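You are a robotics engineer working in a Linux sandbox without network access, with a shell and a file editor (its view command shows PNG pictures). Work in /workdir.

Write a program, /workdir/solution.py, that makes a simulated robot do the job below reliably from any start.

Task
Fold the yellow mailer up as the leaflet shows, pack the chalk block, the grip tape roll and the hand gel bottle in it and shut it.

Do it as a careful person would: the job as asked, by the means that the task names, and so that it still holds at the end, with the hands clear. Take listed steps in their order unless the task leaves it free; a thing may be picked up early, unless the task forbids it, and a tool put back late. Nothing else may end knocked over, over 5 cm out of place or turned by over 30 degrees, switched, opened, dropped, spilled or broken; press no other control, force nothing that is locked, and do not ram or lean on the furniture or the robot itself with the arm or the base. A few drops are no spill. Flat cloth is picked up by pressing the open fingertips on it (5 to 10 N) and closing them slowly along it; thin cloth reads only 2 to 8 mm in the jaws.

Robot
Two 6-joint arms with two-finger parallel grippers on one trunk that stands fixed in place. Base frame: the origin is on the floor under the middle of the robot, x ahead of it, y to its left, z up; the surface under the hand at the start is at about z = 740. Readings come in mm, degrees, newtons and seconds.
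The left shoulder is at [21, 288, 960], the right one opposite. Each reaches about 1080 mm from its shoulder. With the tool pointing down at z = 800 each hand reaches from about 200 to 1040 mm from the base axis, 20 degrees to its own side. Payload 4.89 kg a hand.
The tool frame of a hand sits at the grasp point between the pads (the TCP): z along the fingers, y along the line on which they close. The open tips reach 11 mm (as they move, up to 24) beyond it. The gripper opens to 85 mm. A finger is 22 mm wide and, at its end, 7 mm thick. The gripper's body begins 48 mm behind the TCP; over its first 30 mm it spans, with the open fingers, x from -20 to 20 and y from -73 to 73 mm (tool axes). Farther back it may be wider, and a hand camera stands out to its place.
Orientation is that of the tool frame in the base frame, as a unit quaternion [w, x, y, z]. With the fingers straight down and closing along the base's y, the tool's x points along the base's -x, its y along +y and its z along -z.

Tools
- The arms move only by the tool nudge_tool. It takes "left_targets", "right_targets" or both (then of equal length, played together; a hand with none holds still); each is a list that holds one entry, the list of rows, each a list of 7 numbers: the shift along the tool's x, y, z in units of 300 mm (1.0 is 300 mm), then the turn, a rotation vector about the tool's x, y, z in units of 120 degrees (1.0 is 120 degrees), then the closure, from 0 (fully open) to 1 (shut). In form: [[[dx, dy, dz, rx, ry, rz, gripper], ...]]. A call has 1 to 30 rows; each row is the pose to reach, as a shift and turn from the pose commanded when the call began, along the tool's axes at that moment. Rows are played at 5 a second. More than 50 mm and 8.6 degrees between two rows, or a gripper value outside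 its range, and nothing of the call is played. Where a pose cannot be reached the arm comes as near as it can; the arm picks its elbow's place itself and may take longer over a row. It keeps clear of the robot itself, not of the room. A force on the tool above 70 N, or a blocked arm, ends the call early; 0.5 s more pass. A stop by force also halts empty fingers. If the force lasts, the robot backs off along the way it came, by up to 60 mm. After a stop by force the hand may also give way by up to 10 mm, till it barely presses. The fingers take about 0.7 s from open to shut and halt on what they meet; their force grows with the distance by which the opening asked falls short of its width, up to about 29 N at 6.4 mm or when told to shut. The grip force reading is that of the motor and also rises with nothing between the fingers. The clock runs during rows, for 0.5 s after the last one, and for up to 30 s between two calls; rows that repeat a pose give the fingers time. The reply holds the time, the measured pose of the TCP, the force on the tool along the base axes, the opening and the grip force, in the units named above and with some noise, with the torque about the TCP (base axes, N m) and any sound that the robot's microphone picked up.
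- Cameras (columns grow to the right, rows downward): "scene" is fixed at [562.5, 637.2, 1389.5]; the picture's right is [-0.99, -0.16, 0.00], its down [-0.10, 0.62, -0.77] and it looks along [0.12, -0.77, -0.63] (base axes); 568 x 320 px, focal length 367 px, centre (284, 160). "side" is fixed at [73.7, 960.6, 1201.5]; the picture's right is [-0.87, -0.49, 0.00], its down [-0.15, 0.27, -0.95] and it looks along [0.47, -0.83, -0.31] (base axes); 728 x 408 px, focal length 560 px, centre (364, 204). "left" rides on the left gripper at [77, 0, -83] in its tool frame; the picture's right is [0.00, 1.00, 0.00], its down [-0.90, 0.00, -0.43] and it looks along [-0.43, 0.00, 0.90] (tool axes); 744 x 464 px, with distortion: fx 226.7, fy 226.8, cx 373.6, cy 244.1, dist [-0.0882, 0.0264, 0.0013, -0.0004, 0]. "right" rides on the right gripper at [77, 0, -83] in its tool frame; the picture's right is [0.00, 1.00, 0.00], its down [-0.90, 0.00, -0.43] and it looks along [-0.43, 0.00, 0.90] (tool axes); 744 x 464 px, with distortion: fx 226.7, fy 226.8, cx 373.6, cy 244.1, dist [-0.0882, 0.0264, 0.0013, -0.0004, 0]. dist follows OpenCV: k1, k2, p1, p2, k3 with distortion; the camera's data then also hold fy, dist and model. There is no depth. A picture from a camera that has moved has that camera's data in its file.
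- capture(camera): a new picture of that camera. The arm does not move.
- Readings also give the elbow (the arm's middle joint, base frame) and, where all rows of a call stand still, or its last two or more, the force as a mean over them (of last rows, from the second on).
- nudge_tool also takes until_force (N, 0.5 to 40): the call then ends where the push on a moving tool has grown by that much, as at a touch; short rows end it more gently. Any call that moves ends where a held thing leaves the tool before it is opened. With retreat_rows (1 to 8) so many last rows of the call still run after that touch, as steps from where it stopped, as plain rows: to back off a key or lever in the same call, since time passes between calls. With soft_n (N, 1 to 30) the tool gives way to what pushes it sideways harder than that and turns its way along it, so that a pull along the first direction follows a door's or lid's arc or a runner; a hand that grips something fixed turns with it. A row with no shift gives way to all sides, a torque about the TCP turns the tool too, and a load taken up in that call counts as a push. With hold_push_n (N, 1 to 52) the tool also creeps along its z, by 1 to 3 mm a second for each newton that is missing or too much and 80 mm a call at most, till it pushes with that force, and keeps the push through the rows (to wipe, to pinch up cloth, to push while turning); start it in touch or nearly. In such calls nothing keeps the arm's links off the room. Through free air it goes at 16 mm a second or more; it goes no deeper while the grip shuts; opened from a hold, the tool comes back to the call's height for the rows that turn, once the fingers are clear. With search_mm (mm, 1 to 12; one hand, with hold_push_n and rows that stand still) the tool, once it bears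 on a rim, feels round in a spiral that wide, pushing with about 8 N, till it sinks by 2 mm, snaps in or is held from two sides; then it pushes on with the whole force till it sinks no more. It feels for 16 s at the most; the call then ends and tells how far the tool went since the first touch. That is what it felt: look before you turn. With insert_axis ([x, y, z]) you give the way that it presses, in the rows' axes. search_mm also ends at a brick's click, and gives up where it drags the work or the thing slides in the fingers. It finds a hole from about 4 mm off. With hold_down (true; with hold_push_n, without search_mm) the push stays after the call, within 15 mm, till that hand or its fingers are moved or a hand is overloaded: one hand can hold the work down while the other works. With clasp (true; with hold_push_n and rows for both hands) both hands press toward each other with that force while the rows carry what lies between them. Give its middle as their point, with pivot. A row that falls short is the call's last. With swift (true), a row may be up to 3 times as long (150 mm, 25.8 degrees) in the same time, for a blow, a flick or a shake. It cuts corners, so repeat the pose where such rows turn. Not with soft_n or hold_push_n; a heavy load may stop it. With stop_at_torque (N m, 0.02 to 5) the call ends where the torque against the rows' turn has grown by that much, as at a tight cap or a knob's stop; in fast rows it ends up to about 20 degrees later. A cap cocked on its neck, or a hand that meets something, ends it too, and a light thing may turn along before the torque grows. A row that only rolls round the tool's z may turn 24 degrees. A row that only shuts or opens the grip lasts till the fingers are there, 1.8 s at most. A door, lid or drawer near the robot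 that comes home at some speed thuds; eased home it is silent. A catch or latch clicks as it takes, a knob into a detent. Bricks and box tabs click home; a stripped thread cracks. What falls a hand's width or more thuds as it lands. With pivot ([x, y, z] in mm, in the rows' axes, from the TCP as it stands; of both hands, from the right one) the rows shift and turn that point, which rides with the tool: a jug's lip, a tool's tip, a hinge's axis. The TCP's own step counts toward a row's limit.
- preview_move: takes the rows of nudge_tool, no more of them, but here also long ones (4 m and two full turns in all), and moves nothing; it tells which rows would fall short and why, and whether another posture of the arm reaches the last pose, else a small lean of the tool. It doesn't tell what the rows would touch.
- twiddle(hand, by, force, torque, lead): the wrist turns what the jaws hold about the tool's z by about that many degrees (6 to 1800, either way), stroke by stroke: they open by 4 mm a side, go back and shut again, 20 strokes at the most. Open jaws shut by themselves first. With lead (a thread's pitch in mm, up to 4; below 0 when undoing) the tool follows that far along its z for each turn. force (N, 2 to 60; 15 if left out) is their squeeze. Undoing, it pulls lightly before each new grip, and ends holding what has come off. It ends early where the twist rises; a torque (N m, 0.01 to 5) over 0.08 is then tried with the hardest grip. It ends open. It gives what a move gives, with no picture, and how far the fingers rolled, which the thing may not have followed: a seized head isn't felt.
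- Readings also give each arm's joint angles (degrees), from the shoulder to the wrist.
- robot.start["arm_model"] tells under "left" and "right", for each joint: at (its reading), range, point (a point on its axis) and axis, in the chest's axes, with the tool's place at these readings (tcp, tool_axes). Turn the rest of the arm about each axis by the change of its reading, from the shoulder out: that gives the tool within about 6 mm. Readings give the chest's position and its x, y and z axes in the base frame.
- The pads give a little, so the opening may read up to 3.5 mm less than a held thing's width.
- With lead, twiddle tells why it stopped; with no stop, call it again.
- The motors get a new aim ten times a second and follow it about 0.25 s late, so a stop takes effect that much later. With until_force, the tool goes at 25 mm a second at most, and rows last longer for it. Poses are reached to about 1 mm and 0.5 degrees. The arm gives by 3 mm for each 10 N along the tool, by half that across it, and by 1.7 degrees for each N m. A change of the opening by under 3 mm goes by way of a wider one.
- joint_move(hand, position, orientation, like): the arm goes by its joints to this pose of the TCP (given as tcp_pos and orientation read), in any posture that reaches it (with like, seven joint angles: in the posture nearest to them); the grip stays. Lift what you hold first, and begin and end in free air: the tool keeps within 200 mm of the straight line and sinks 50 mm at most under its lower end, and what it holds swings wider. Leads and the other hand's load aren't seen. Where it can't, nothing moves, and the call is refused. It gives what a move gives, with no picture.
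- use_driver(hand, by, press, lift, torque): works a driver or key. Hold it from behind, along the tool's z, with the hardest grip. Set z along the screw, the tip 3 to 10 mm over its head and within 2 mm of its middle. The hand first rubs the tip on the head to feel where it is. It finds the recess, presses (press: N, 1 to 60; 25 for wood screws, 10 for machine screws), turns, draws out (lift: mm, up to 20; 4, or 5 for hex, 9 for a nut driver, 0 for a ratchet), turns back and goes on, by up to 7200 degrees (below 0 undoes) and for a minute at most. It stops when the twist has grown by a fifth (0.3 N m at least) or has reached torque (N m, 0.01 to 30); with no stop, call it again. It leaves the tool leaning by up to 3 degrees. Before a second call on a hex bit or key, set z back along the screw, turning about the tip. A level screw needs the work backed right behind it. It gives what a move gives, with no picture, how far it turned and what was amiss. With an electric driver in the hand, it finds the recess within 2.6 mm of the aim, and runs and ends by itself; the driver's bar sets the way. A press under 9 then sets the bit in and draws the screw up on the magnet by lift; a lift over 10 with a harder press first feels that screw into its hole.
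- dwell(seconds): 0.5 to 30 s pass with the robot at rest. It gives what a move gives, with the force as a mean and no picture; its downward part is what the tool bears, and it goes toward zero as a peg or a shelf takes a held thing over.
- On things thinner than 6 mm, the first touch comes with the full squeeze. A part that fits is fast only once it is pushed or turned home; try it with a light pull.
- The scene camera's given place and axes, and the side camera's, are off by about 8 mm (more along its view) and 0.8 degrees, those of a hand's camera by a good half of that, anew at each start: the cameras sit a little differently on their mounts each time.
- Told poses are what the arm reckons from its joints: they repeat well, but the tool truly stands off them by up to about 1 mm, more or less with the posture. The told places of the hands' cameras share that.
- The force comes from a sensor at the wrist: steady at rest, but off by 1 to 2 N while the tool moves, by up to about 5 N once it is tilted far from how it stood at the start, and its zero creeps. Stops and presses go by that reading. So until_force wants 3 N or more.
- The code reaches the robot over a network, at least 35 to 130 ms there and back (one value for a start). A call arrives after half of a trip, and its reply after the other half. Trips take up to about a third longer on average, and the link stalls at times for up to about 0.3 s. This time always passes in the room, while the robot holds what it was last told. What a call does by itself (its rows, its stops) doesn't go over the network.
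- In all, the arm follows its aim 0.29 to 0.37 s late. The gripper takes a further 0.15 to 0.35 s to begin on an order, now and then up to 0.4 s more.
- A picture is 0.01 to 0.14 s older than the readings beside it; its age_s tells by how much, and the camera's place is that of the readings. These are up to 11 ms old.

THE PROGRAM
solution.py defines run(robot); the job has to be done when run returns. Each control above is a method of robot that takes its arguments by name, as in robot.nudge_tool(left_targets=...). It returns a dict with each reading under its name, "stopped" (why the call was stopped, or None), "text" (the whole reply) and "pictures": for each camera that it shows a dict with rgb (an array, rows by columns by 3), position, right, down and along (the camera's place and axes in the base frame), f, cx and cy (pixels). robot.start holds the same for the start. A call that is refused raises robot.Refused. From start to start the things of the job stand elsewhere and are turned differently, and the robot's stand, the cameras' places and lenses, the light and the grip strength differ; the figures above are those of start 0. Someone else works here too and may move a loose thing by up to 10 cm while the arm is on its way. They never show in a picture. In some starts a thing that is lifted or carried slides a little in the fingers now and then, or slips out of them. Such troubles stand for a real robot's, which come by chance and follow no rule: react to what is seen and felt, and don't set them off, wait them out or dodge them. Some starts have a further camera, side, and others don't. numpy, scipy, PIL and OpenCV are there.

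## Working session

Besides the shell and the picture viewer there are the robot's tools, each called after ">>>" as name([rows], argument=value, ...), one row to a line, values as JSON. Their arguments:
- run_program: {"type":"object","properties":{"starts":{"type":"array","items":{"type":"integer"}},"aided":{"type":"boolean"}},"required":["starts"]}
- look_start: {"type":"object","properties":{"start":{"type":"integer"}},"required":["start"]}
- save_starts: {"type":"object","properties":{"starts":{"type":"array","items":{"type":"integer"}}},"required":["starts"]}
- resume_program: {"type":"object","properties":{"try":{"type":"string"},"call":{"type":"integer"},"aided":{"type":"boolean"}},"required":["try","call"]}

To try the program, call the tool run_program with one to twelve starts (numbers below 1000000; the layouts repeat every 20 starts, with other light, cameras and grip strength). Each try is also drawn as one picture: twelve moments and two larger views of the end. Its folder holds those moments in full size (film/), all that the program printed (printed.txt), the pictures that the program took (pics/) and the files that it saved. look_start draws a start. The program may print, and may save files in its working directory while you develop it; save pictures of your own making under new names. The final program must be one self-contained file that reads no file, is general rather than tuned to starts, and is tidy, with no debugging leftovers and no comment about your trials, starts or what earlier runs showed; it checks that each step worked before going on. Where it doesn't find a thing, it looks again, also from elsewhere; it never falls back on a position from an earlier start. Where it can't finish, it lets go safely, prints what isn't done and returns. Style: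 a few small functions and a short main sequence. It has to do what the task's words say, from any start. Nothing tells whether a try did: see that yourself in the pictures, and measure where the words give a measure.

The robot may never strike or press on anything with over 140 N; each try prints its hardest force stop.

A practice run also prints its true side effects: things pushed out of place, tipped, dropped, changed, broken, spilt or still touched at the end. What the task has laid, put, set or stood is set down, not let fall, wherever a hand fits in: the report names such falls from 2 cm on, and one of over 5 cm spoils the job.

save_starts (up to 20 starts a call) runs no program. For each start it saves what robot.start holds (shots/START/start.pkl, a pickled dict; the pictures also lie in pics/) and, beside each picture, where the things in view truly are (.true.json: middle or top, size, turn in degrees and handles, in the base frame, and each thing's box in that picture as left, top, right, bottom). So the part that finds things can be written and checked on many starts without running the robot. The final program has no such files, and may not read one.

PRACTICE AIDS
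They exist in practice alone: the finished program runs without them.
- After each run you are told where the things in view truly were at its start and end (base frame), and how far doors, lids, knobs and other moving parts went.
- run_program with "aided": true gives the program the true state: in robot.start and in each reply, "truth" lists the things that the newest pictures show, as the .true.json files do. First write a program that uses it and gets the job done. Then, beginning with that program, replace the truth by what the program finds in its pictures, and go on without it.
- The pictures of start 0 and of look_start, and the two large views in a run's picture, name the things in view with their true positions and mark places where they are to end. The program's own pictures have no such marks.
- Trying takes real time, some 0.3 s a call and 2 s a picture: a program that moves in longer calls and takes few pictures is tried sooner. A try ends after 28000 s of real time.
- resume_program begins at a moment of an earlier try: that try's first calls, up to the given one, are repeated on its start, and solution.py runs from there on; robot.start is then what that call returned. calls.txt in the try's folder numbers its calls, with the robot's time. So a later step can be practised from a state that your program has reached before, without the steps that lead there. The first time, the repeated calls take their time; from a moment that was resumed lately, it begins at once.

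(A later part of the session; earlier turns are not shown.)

```bash
cd /workdir && ./lgl
```

```text
02:14
runs/033_start18
#147 wall gripped t398 | r [ 95 -15  41] d[ 0.5  0.6 -0.7] F[-0.1  0.8  2.3] g10 | bwall=85 fwall=85 lid=1 rlwing=1 [621.0, 20.0, 742.0] -90.0
#150 wing t408 | l [-62  43 112] d[ 0.2 -0.6  1.5] F[ 1.5 -1.6  3.8] g0 | fwall=85 llwing=156 lid=-5 [622.0, 18.0, 742.0] -91.0
#151 wing released t411 | l [-181   43  131] d[ 0.7 -0.1  1. ] F[ 2.5 -1.   4.8] g0 | bwall=91 fwall=85 llwing=89 lid=-1 rlwing=1 [620.0, 19.0, 741.0] -90.0
#155 wall gripped t421 | l [-95 -16  43] d[0.4 0.1 0.7] F[2.7 1.1 3.4] g10 | bwall=91 fwall=85 llwing=89 lid=-1 [620.0, 19.0, 742.0] -90.0
#158 wing t432 | r [ 63  43 110] d[ 0.9 -0.3 -0.7] F[ 1.6 -0.6 -0.2] g0 | llwing=89 lid=-5 rlwing=156 [623.0, 22.0, 742.0] -89.0
#159 wing released t434 | r [182  44 128] d[ 1.   0.3 -1.1] F[-0.9  0.6 -2.1] g0 | bwall=91 fwall=85 llwing=89 lid=-1 rlwing=89 [621.0, 20.0, 741.0] -90.0
#161 tuck gripped t441 | r [ 46  66 184] d[ 1.   0.4 -1.2] F[-0.6 -0.6  0. ] g3 | bwall=91 fwall=85 llwing=89 lid=-5 rlwing=89 tflap=4 [621.0, 20.0, 742.0] -90.0
#162 tuck bent t448 | r [ 45  52 174] d[ 0.4 -0.  -0.4] F[ 0.5 -0.6  5.5] g3 | bwall=90 fwall=85 llwing=89 lid=-2 rlwing=89 tflap=78 [621.0, 20.0, 742.0] -90.0
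#163 tuck released t451 | r [ 46  25 220] d[ 0.7  1.2 -1.1] F[-0.4  1.   2.3] g24 | bwall=90 fwall=85 llwing=89 lid=-1 rlwing=89 tflap=40 [621.0, 20.0, 742.0] -90.0
#167 wall pressed t462 | l [-103    1   55] d[-0.1  3.5  9.2] F[ 1.   2.4 20.1] g0 | bwall=90 fwall=85 llwing=89 lid=-1 rlwing=89 tflap=40 [621.0, 20.0, 741.0] -90.0
#169 (-3, 40, -8) t468 | r [-24  77 197] d[ 0.7  0.6 -0.4] F[ 0.1  0.1 -0.4] g44 | bwall=90 fwall=85 llwing=89 lid=-1 rlwing=89 tflap=40 [621.0, 20.0, 741.0] -90.0
#170 (6, 43, -8) t470 | r [-24  52 192] d[ 0.8  0.7 -0.1] F[-0.1  0.3  0.5] g44 | bwall=90 fwall=85 llwing=89 lid=5 rlwing=89 tflap=42 [620.0, 20.0, 741.0] -90.0
#171 (12, 50, -8) t472 | r [-24  35 183] d[ 0.8  0.4 -0.1] F[0.9 0.3 1. ] g44 | bwall=90 fwall=85 llwing=89 lid=11 rlwing=89 tflap=50 [620.0, 20.0, 741.0] -90.0
#172 (16, 62, -8) t474 | r [-24  23 172] d[0.7 0.  0.7] F[0.7 0.4 2.6] g44 | bwall=91 fwall=85 llwing=89 lid=14 rlwing=89 tflap=62 [620.0, 20.0, 741.0] -90.0
#173 (19, 76, -8) t476 | r [-25  15 161] d[ 0.5 -0.2  1.2] F[-0.  -0.5  4.6] g45 | bwall=91 fwall=85 llwing=89 lid=17 rlwing=89 tflap=76 [620.0, 20.0, 741.0] -90.0
#174 (21, 90, -10) t477 | r [-25  13 151] d[ 0.5 -0.4  1.4] F[ 0.6 -1.2  4.4] g45 | bwall=91 fwall=85 llwing=89 lid=19 rlwing=89 tflap=90 [620.0, 20.0, 741.0] -90.0
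#175 (23, 100, -11) t478 | r [-25  11 143] d[ 0.1 -0.6  1.9] F[ 0.6 -0.9  4.3] g45 | bwall=91 fwall=85 llwing=89 lid=21 rlwing=89 tflap=101 [620.0, 20.0, 741.0] -90.0
#176 (35, 100, 1) t480 | r [-25  -4 131] d[ 0.2 -0.9  1.7] F[-2.  -1.5  4. ] g45 | bwall=91 fwall=85 llwing=89 lid=32 rlwing=89 tflap=104 [620.0, 20.0, 741.0] -90.0
#177 (50, 100, 16) t483 | r [-25 -20 110] d[ 0.3 -1.6  1.2] F[-0.6 -1.   2.9] g45 | bwall=91 fwall=85 llwing=89 lid=43 rlwing=89 tflap=108 [620.0, 20.0, 741.0] -90.0
#178 (60, 100, 26) t484 | r [-24 -27  95] d[ 0.7 -0.8  0.9] F[ 0.1 -0.8  4.1] g45 | bwall=91 fwall=85 llwing=89 lid=53 rlwing=89 tflap=109 [620.0, 20.0, 741.0] -90.0
#179 (69, 100, 35) t486 | r [-24 -32  80] d[ 0.6 -1.   1.1] F[-0.1 -1.   4. ] g45 | bwall=91 fwall=85 llwing=89 lid=62 rlwing=89 tflap=109 [620.0, 20.0, 741.0] -90.0
#180 (70, 33) t488 | r [-25 -33  75] d[ 0.1 -0.6  0.6] F[ 0.5 -2.3  4.9] g44 | bwall=91 fwall=85 llwing=89 lid=66 rlwing=89 tflap=109 [620.0, 20.0, 741.0] -90.0
#181 (75, 18) t490 | r [-25 -36  74] d[-0.2  0.5  1.3] F[ 0.  -0.2  4.3] g44 | bwall=91 fwall=85 llwing=89 lid=71 rlwing=89 tflap=98 [620.0, 20.0, 741.0] -90.0
#182 (80, 6) t491 | r [-25 -39  71] d[0.1 0.4 1.3] F[-0.5  1.2  2.6] g44 | bwall=91 fwall=85 llwing=89 lid=76 rlwing=89 tflap=97 [620.0, 20.0, 741.0] -90.0
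#183 (85, -4) t493 | r [-25 -41  67] d[ 0.3 -0.2  0.6] F[ 0.2 -1.2  2. ] g43 | bwall=91 fwall=85 llwing=89 lid=83 rlwing=89 tflap=94 [620.0, 20.0, 741.0] -90.0
#184 (90, -8) t494 | r [-25 -41  61] d[ 0.3 -0.2  0.2] F[0.1 0.3 1. ] g43 | bwall=91 fwall=85 llwing=89 lid=90 rlwing=89 tflap=90 [620.0, 20.0, 741.0] -90.0
#185 (93, -8) t496 | r [-25 -40  58] d[0.3 0.9 1.8] F[ 1.2 -0.1  4.6] g44 | bwall=91 fwall=85 llwing=89 lid=91 rlwing=89 tflap=88 [620.0, 20.0, 741.0] -90.0
#188 (90, -8) t508 | r [-25 -41  61] d[ 0.3  0.2 -0.1] F[-0.1 -0.2 -0.6] g43 | bwall=91 fwall=85 llwing=89 lid=91 rlwing=89 tflap=88 [620.0, 20.0, 741.0] -90.0
#189 (86, -8) t510 | r [-25 -41  66] d[ 0.1  0.  -0.3] F[ 0.2  0.1 -0.8] g43 | bwall=91 fwall=85 llwing=89 lid=91 tflap=88 [620.0, 20.0, 741.0] -90.0
#190 (78, -8) t512 | r [-25 -39  78] d[ 0.4  0.2 -0.1] F[-0.2  0.2 -0.7] g43 | bwall=91 fwall=85 llwing=89 lid=91 tflap=88 [620.0, 20.0, 741.0] -90.0
#191 (60, -8) t515 | r [-25 -29 103] d[ 0.4 -0.1 -0.4] F[-0.4 -0.4 -1.8] g43 | bwall=91 fwall=85 llwing=89 lid=91 tflap=88 [620.0, 20.0, 741.0] -90.0
#196 end t528 | bwall=91 fwall=85 llwing=89 lid=91 tflap=88 [620.0, 20.0, 741.0] -90.0
```

```bash
cd /workdir; ls; cat arms.py
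```

```text
__pycache__
arms.py
dbg.py
e1.py
e10.py
e2.py
e3.py
e4.py
e5.py
e6.py
e7.py
e8.py
e9.py
fold.py
geo.py
lg
lgl
lib0.py
lid.py
mk.sh
mock.py
pack.py
parts.txt
pics
res.sh
runs
sheet
shots
sides.py
solution.py
start0
tmp
import re

import cv2
import numpy as np
from scipy.optimize import least_squares
from scipy.spatial.transform import Rotation

HANDS = ('left', 'right')
SIDE = {'left': -1, 'right': 1}
OTHER = {'left': 'right', 'right': 'left'}
TABLE = 740.0
DOWN = np.diag([-1.0, 1.0, -1.0])


class Failed(Exception):
    """A step did not work and cannot be put right."""


def sind(a):
    return np.sin(np.radians(a))


def cosd(a):
    return np.cos(np.radians(a))


def unit(v):
    return np.asarray(v, float) / max(np.linalg.norm(v), 1e-9)


def turn(x=0.0, y=0.0, z=0.0):
    return Rotation.from_rotvec(np.radians([x, y, z])).as_matrix()


def wrap(angle, period=360.0):
    return (angle + period / 2) % period - period / 2


# ---------------------------------------------------------------- arms
# A hand pose is [x, y, z, lean about x, lean about y, roll, gap]: the point between the ends of the
# fingers, the turn from "fingers down, camera toward the robot", and the opening, in the base frame.

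def axes(pose):
    return turn(pose[3], pose[4]) @ turn(z=pose[5]) @ DOWN


def finger_length(gap):
    """How far the finger ends stand beyond the TCP."""
    return np.sqrt(57.5 ** 2 - (gap / 2 - 5.5) ** 2) - 33.4


def tcp(pose):
    return pose[:3] - finger_length(pose[6]) * axes(pose)[:, 2]


def resting(pose):
    """The pose raised so that the lowest corner of the fingers has its height."""
    slope = np.abs(axes(pose)[2])
    return shifted(pose, z=11 * slope[0] + (pose[6] / 2 + 7) * slope[1])


def shifted(pose, x=0.0, y=0.0, z=0.0):
    return pose + [x, y, z, 0, 0, 0, 0]


def opened(pose, gap):
    return np.r_[pose[:6], gap]


def steps(start, waypoints, mm):
    """Rows through the waypoints, short enough for nudge_tool."""
    rows = []
    for goal in waypoints:
        change = goal - start
        n = int(np.ceil(max(np.linalg.norm(change[:3]) / mm, np.linalg.norm(change[3:6]) / 7.5, 1)))
        rows += [start + change * k / n for k in range(1, n + 1)]
        start = goal
    return rows


class Arms:
    """Plays paths of hand poses and keeps track of the poses last commanded."""

    def __init__(self, robot):
        self.robot, self.reply = robot, robot.start
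        self.pose = {hand: self.measured(hand) for hand in HANDS}

    def measured(self, hand):
        w, x, y, z = self.reply[hand + '_orientation']
        frame = Rotation.from_quat([x, y, z, w]).as_matrix()
        up = -frame[:, 2]
        lean = unit(np.cross([0, 0, 1], up)) * np.degrees(np.arccos(np.clip(up[2], -1, 1)))
        flat = turn(*lean).T @ frame @ DOWN
        gap = np.clip(self.reply[hand + '_grip_width'], 0, 85)
        end = np.array(self.reply[hand + '_tcp_pos']) - finger_length(gap) * up
        return np.r_[end, lean[:2], np.degrees(np.arctan2(flat[1, 0], flat[0, 0])), gap]

    def force(self, hand):
        return np.array(self.reply.get(hand + '_mean force', self.reply[hand + '_wrist_force']))

    def play(self, paths, **options):
        """Plays up to 30 rows for one or both hands; tells whether all of them were reached."""
        targets = {}
        for hand, rows in paths.items():
            origin, frame = tcp(self.pose[hand]), axes(self.pose[hand])
            targets[hand + '_targets'] = [[
                np.r_[frame.T @ (tcp(p) - origin) / 300,
                      np.degrees(Rotation.from_matrix(frame.T @ axes(p)).as_rotvec()) / 120,
                      np.clip(1 - p[6] / 85, 0, 1)].tolist() for p in rows]]
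            self.pose[hand] = rows[-1]
        self.reply = self.robot.nudge_tool(**targets, **options)
        astray = [hand for hand in paths if self.reply['stopped'] or hand + ' hand out of reach' in self.reply['text']]
        for hand in astray:
            self.pose[hand] = opened(self.measured(hand), self.pose[hand][6])
        return not astray

    def move(self, paths, mm=40, still=0):
        """Takes the hands through their waypoints at `mm` a row, then rests for `still` rows."""
        rows = {hand: steps(self.pose[hand], list(path) + [path[-1]] * still, mm) for hand, path in paths.items()}
        while any(rows.values()):
            done = min(30, max(map(len, rows.values())))
            if not self.play({hand: (r + r[-1:] * done)[:done] for hand, r in rows.items() if r}):
                reason = self.reply['stopped'] or 'a pose is out of reach'
                if 'left the tool' not in reason:
                    raise Failed(reason)
                done = int(re.search(r'row (\d+)', reason).group(1)) - 1
                rows = {hand: r and r[:done] + steps(self.pose[hand], r[done:] or r[-1:], mm) for hand, r in rows.items()}
            rows = {hand: r[done:] for hand, r in rows.items()}

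    def wait(self, seconds):
        parts = int(np.ceil(seconds / 30))
        for _ in range(parts):
            self.reply = self.robot.dwell(seconds=seconds / parts)


class Frame:
    """The mailer's own axes: X along it, Y toward the lid, origin under the middle of its bottom."""

    def __init__(self, x, y, yaw):
        self.origin, self.yaw, self.axes = np.array([x, y, TABLE]), yaw, turn(z=yaw)

    def point(self, p):
        return self.origin + np.asarray(p, float) @ self.axes.T

    def local(self, p):
        return (np.asarray(p, float) - self.origin) @ self.axes

    def pose(self, hand, x, y, z, out=0.0, back=0.0, roll=0.0, gap=0.0):
        """A hand pose; x, the lean `out` and the roll count toward the hand's own side."""
        s = SIDE[hand]
        lean = self.axes @ [-back, s * out, 0]
        return np.r_[self.point([s * x, y, z]), lean[:2], wrap(self.yaw + 90) + s * roll, gap]
```

```bash
cd /workdir; cat fold.py sides.py
```

```text
# ---------------------------------------------------------------- folding
CARD = 2.8          # thickness
WALL_Y = 59.0       # front and back crease
SIDE_X = 98.3       # side creases
EAR_X = 94.8        # ear creases
HEIGHT = 55.0       # walls, crease to crease
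OVERHANG = 20.0     # the table's edge lies this far in front of the middle while folding
NOTCH = (120.0, 122.0)
SHOULDER = {'left': (60.0, 420.0), 'right': (60.0, -420.0)}


def within_reach(hand, point, roll):
    """A pose with the finger ends at that point, the wrist leaning toward the shoulder as far as it must."""
    away = point[:2] - SHOULDER[hand]
    lean = np.degrees(np.arcsin(np.clip((np.linalg.norm(away) - 885) / 266, 0, 0.7))) * unit(away)
    pose = np.r_[point, lean[1], -lean[0], roll, 0.0]
    frame = axes(pose)
    corner = sum(size * np.tanh(frame[2, k] * 10) * frame[:, k] for k, size in ((0, 11), (1, 7)))
    return resting(shifted(pose, corner[0], corner[1]))


def slide(arms, route):
    """Cages the flat blank with a fingertip in each notch beside the lid and slides it along the route."""
    middle_yaw = (route[0][2] + route[-1][2]) / 2
    flip = 1 if sind(middle_yaw) < 0 else -1
    spin = wrap(middle_yaw + 90, 180) - middle_yaw

    def fingers(place, spread=0.0, z=-0.5):
        frame = Frame(*place)
        return {hand: within_reach(hand, frame.point([flip * SIDE[hand] * (NOTCH[0] + spread), NOTCH[1] + spread / 4, z]),
                                   place[2] + spin) for hand in HANDS}

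    def both(poses, **options):
        arms.move({hand: [p[hand] for p in poses] for hand in HANDS}, **options)

    both([fingers(route[0], 14, 70), fingers(route[0], 14, 20)])
    both([fingers(route[0], 14, 2), fingers(route[0], 14), fingers(route[0], 14), fingers(route[0])], mm=6)
    places = [np.array(route[0], float)]
    for goal in map(np.array, route[1:]):
        change = goal - places[-1]
        n = int(np.ceil((np.hypot(*change[:2]) + 3 * abs(change[2])) / 6.5)) + 1
        places += list(np.linspace(places[-1], goal, n + 1)[1:])
    both([fingers(p) for p in places], mm=45, still=1)
    both([fingers(route[-1], 4), fingers(route[-1], 6, 8), fingers(route[-1], 8, 70)], mm=25)


def hold_down(arms, box, hand, x=45.0, y=15.0, over=85.0, depth=13.0, **lean):
    """Presses the card on the table with the closed fingers."""
    spot = resting(box.pose(hand, x, y, CARD, **{'out': 30, **lean}))
    arms.move({hand: [shifted(spot, z=over), shifted(spot, z=12)]}, still=3)
    before = arms.force(hand)
    arms.move({hand: [shifted(spot, z=-depth)]}, mm=5, still=3)
    push = arms.force(hand) - before
    if push[2] < 0.8 * depth or arms.measured(hand)[2] > spot[2] + 3:
        raise Failed('the holding hand is not on the flat card')
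    arms.move({hand: [shifted(arms.pose[hand], *(0.45 * push[:2]))]}, still=2)
    note('held', hand)


def hold_inside(arms, box, hand):
    """Holds the bottom down with the hand turned so that it fits between the folded ears."""
    hold_down(arms, box, hand, 30, -5, depth=7, out=25, roll=90)


def let_go(arms, hand, height=100.0):
    here = arms.pose[hand]
    arms.move({hand: [shifted(here, z=7), shifted(here, z=14), shifted(here, z=TABLE + height - here[2])]})


def behind(box, hand, contact, normal, reach, **lean):
    """The closed fingers behind a panel: they touch its edge at `contact`, `reach` mm from their ends."""
    pose = box.pose(hand, *contact, **lean)
    frame = axes(pose)
    normal = box.axes @ (np.array(normal) * [SIDE[hand], 1, 1])
    across = unit(normal - (normal @ frame[:, 2]) * frame[:, 2])
    thickness = 11 * abs(across @ frame[:, 0]) + 12 * abs(across @ frame[:, 1])
    return shifted(pose, *(reach * frame[:, 2] - thickness * across))


def fold_back_wall(arms, box):
    """Rocks the blank over the table's edge, gets a finger under the lid and bends the back wall far over with it."""
    def rocker(tilt):
        return resting(box.pose('right', 45, -OVERHANG - 68 * cosd(tilt) - 11, CARD - 68 * sind(tilt), out=30))

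    def under(angle, x=83.0):
        contact = (x, WALL_Y + 191 * cosd(angle), 191 * sind(angle))
        return behind(box, 'left', contact, (0, -sind(angle), cosd(angle)), 27, out=52, back=19, roll=-70)

    def on_back(angle, r):
        part = np.interp(r, [46, 180], [0, 1])
        contact = (60 * part, WALL_Y + r * cosd(angle), CARD / 2 + r * sind(angle))
        return against(box, 'left', contact, (0, sind(angle), -cosd(angle)), out=25 + 25 * part, back=15, roll=-70)

    def swing(start, end, step):
        arms.move({'left': [under(a) for a in np.arange(start, end, step)] + [under(end)]}, still=2)

    arms.move({'right': [shifted(rocker(0), z=70), shifted(rocker(0), z=10)], 'left': [shifted(under(20, 125), z=50), under(20, 120)]})
    arms.move({'right': [rocker(0), rocker(7), rocker(14)]}, mm=5)
    arms.move({'left': [under(16.5, 105), under(16.5), under(19)]}, mm=15)
    note('under', 'right', 'left')
    arms.move({'right': [shifted(rocker(14), z=15), shifted(rocker(0), z=25)]})
    hold_down(arms, box, 'right', 40, 15, over=25, back=-10)
    note('held', 'right', 'left')
    swing(19, 85, 1.3)
    note('85', 'right', 'left')
    swing(80, 38, -7)
    note('back', 'right', 'left')
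    let_go(arms, 'right', 35)
    hold_down(arms, box, 'right', 145, 2, over=25)
    note('held', 'right', 'left')
    swing(40, 75, 5)
    swing(75, 130, 1.3)
    note('130', 'right', 'left')
    down = [on_back(130, r) for r in (180, 140, 90, 46)]
    arms.move({'left': down}, mm=15)
    note('slid down', 'right', 'left')
    arms.move({'left': [on_back(a, 46) for a in range(133, 155, 3)]}, still=2)
    note('back 154', 'right', 'left')
    arms.wait(13)
    arms.move({'left': [on_back(140, 46)] + down[::-1]}, mm=20)
    swing(125, 80, -7)
    note('released', 'right', 'left')
    arms.move({'left': [under(66, 130), box.pose('left', 190, 60, 220, out=35), box.pose('left', 120, -10, 130, out=30)]})
    let_go(arms, 'right')


def fold_front_wall(arms, box):
    def pushing(angle, r=44.0):
        return box.pose('right', 55, -WALL_Y - r * cosd(angle) - 5, r * sind(angle) - 5, back=-35, roll=90)

    hold_down(arms, box, 'left')
    arms.move({'right': [box.pose('right', 55, -140, 60, back=-35, roll=90), box.pose('right', 55, -132, -22, back=-35, roll=90)]})
    arms.move({'right': [pushing(-20)] + [pushing(a) for a in (*range(-5, 130, 12), *range(132, 154, 3))]}, mm=15, still=2)
    note('front 140', 'right', 'left')
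    arms.wait(13)
    arms.move({'right': [pushing(a) for a in range(140, 49, -15)]}, still=2)
    note('front released', 'right', 'left')


def against(box, hand, contact, normal, **lean):
    """The closed fingers with their end on a panel at `contact`, on the side to which `normal` points."""
    pose = box.pose(hand, *contact, **lean)
    normal = box.axes @ (np.array(normal) * [SIDE[hand], 1, 1])
    x, y, z = axes(pose).T @ normal
    return shifted(pose, *(normal * (CARD / 2 + 11 * abs(x) + max(7 * abs(y), 12.7 * abs(y) + 4 * z))))


def ear_pose(box, hand, end, angle, wall=87.0, r=40.0):
    """The finger behind an ear of the front (end = -1) or the back wall (end = 1)."""
    up, inward = np.array([0, end * cosd(wall), sind(wall)]), np.array([0, -end * sind(wall), cosd(wall)])
    along = np.array([1.0, 0, 0])
    contact = [EAR_X, end * WALL_Y, CARD / 2] + 13 * up + r * (cosd(angle) * along + sind(angle) * inward)
    if end > 0:
        lean = dict(out=np.interp(angle, [45, 90, 150], [42, 28, 12]), back=np.interp(angle, [45, 120], [0, -12]))
    else:
        lean = dict(out=np.interp(angle, [0, 60, 150], [10, 18, 12]))
    pose = against(box, hand, contact, sind(angle) * along - cosd(angle) * inward, **lean)
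    return shifted(pose, z=max(0.0, resting(box.pose(hand, 0, 0, CARD + 4, **lean))[2] - pose[2]))


def fold_ear(arms, box, hand, end):
    def ear(angle):
        return ear_pose(box, hand, end, angle)

    away = box.axes @ [SIDE[hand] * 35, 0, 75]
    arms.move({hand: [shifted(ear(-18), *away), *map(ear, range(-18, 151, 12))]}, still=12)
    note('ear', hand)
    arms.move({hand: [*map(ear, range(135, 59, -15)), shifted(ear(60), *away)]})


def square_walls(arms, box, hand):
    """Nudges the front and the back wall upright, so that the ears lie low enough for the side walls."""
    def at(x, y, z):
        return box.pose(hand, x, y, z, out=25)

    arms.move({hand: [at(190, 60, 130), at(190, 108, 125), at(118, 108, 120), at(118, 90, 120), at(118, 75, 120), at(118, 60, 120)]}, mm=25, still=2)
    note('back nudged', hand)
    arms.move({hand: [at(118, 80, 120), at(118, 100, 120), at(190, 100, 125), at(170, -90, 100), at(60, -90, 85), at(60, -90, 46)]}, mm=30)
    arms.move({hand: [at(60, -70, 46)]}, mm=5, still=2)
    note('front nudged', hand)
    arms.move({hand: [at(60, -80, 46), at(60, -90, 50), at(60, -90, 90)]})
    note('nudged', hand)


def side_under(box, hand, angle, r=88.0):
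    contact = (SIDE_X + r * cosd(angle), -55.5, r * sind(angle))
    return behind(box, hand, contact, (-sind(angle), 0, cosd(angle)), np.interp(angle, [20, 70], [30, 24]),
                  back=np.interp(angle, [30, 90], [-34, -27]), out=np.interp(angle, [25, 90], [-5, 10]))


def side_over(box, hand, angle, d=42.0):
    """The finger on the inner wall, which is turned by `angle` from pointing straight up."""
    top = np.array([SIDE_X - 6.7 * sind(angle / 2), 0, CARD / 2 + HEIGHT + 6.7 * cosd(angle / 2)])
    contact = top + d * np.array([-sind(angle), 0, cosd(angle)]) + [0, np.interp(angle, [0, 50], [-35, -5]), 0]
    return against(box, hand, contact, (cosd(angle), 0, sind(angle)), out=np.interp(angle, [0, 40, 80], [18, 10, 0]),
                   back=np.interp(angle, [0, 50], [-22, 0]))


def astride(box, hand, inner_x, inner_z, out, gap):
    """The jaws across the side wall, given by the end of the inner pad."""
    return box.pose(hand, inner_x + gap / 2 * cosd(out), -5, inner_z - gap / 2 * sind(out), out=out, gap=gap)


def roll_side(arms, box, hand):
    """Raises a side wall from under its overhanging corner, rolls the inner wall over and pinches the tabs home."""
    start = side_under(box, hand, -4)
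    arms.move({hand: [shifted(start, *(box.axes @ [0, -22, 110])), shifted(start, *(box.axes @ [0, -22, 0]))]})
    arms.move({hand: [side_under(box, hand, a) for a in range(-4, 89, 4)]}, mm=12, still=1)
    note('side up', hand)
    arms.move({hand: [side_over(box, hand, a) for a in range(0, 86, 5)]}, mm=8, still=1)
    note('side over', hand)
    down = (51, 65, 0, 20), (51, 64, 0, 40), (51, 63, 0, 56), (51, 56, 12, 56), (52, 42, 15, 56), (55, 30, 15, 52)
    arms.move({hand: [astride(box, hand, *k) for k in down for _ in range(2)]}, mm=6)
    note('astride', hand)
    let_go(arms, OTHER[hand])
    shut = (62, 27, 8, 42), (68, 26, 4, 35), (74, 26, 2, 28), (80, 26, 0, 21), (85, 26, 0, 16), (88, 26, 0, 12), (91.5, 26, 0, 6.5)
    arms.move({hand: [astride(box, hand, *k) for k in shut for _ in range(3)]}, still=2)
    note('pinched', hand)
    print(arms.reply[hand + '_grasp_force'])
    arms.move({hand: [astride(box, hand, 91.5, 12, 0, 6.5)]}, mm=2, still=3)
    note('slid', hand)
    arms.move({hand: [astride(box, hand, 82, 12, 0, 26)] * 4 + [astride(box, hand, 82, 72, 0, 26)]}, mm=25)
    note('opened', hand)
    arms.move({hand: [box.pose(hand, 95, 10, 72)] * 3 + [box.pose(hand, 95, 10, 62)]})
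    arms.move({hand: [box.pose(hand, 95, 10, 49)]}, mm=2, still=3)
    note('pressed', hand)
    arms.move({hand: [box.pose(hand, 95, 10, 60), box.pose(hand, 95, -5, 75)]}, mm=6, still=2)
    note('seated', hand)
```

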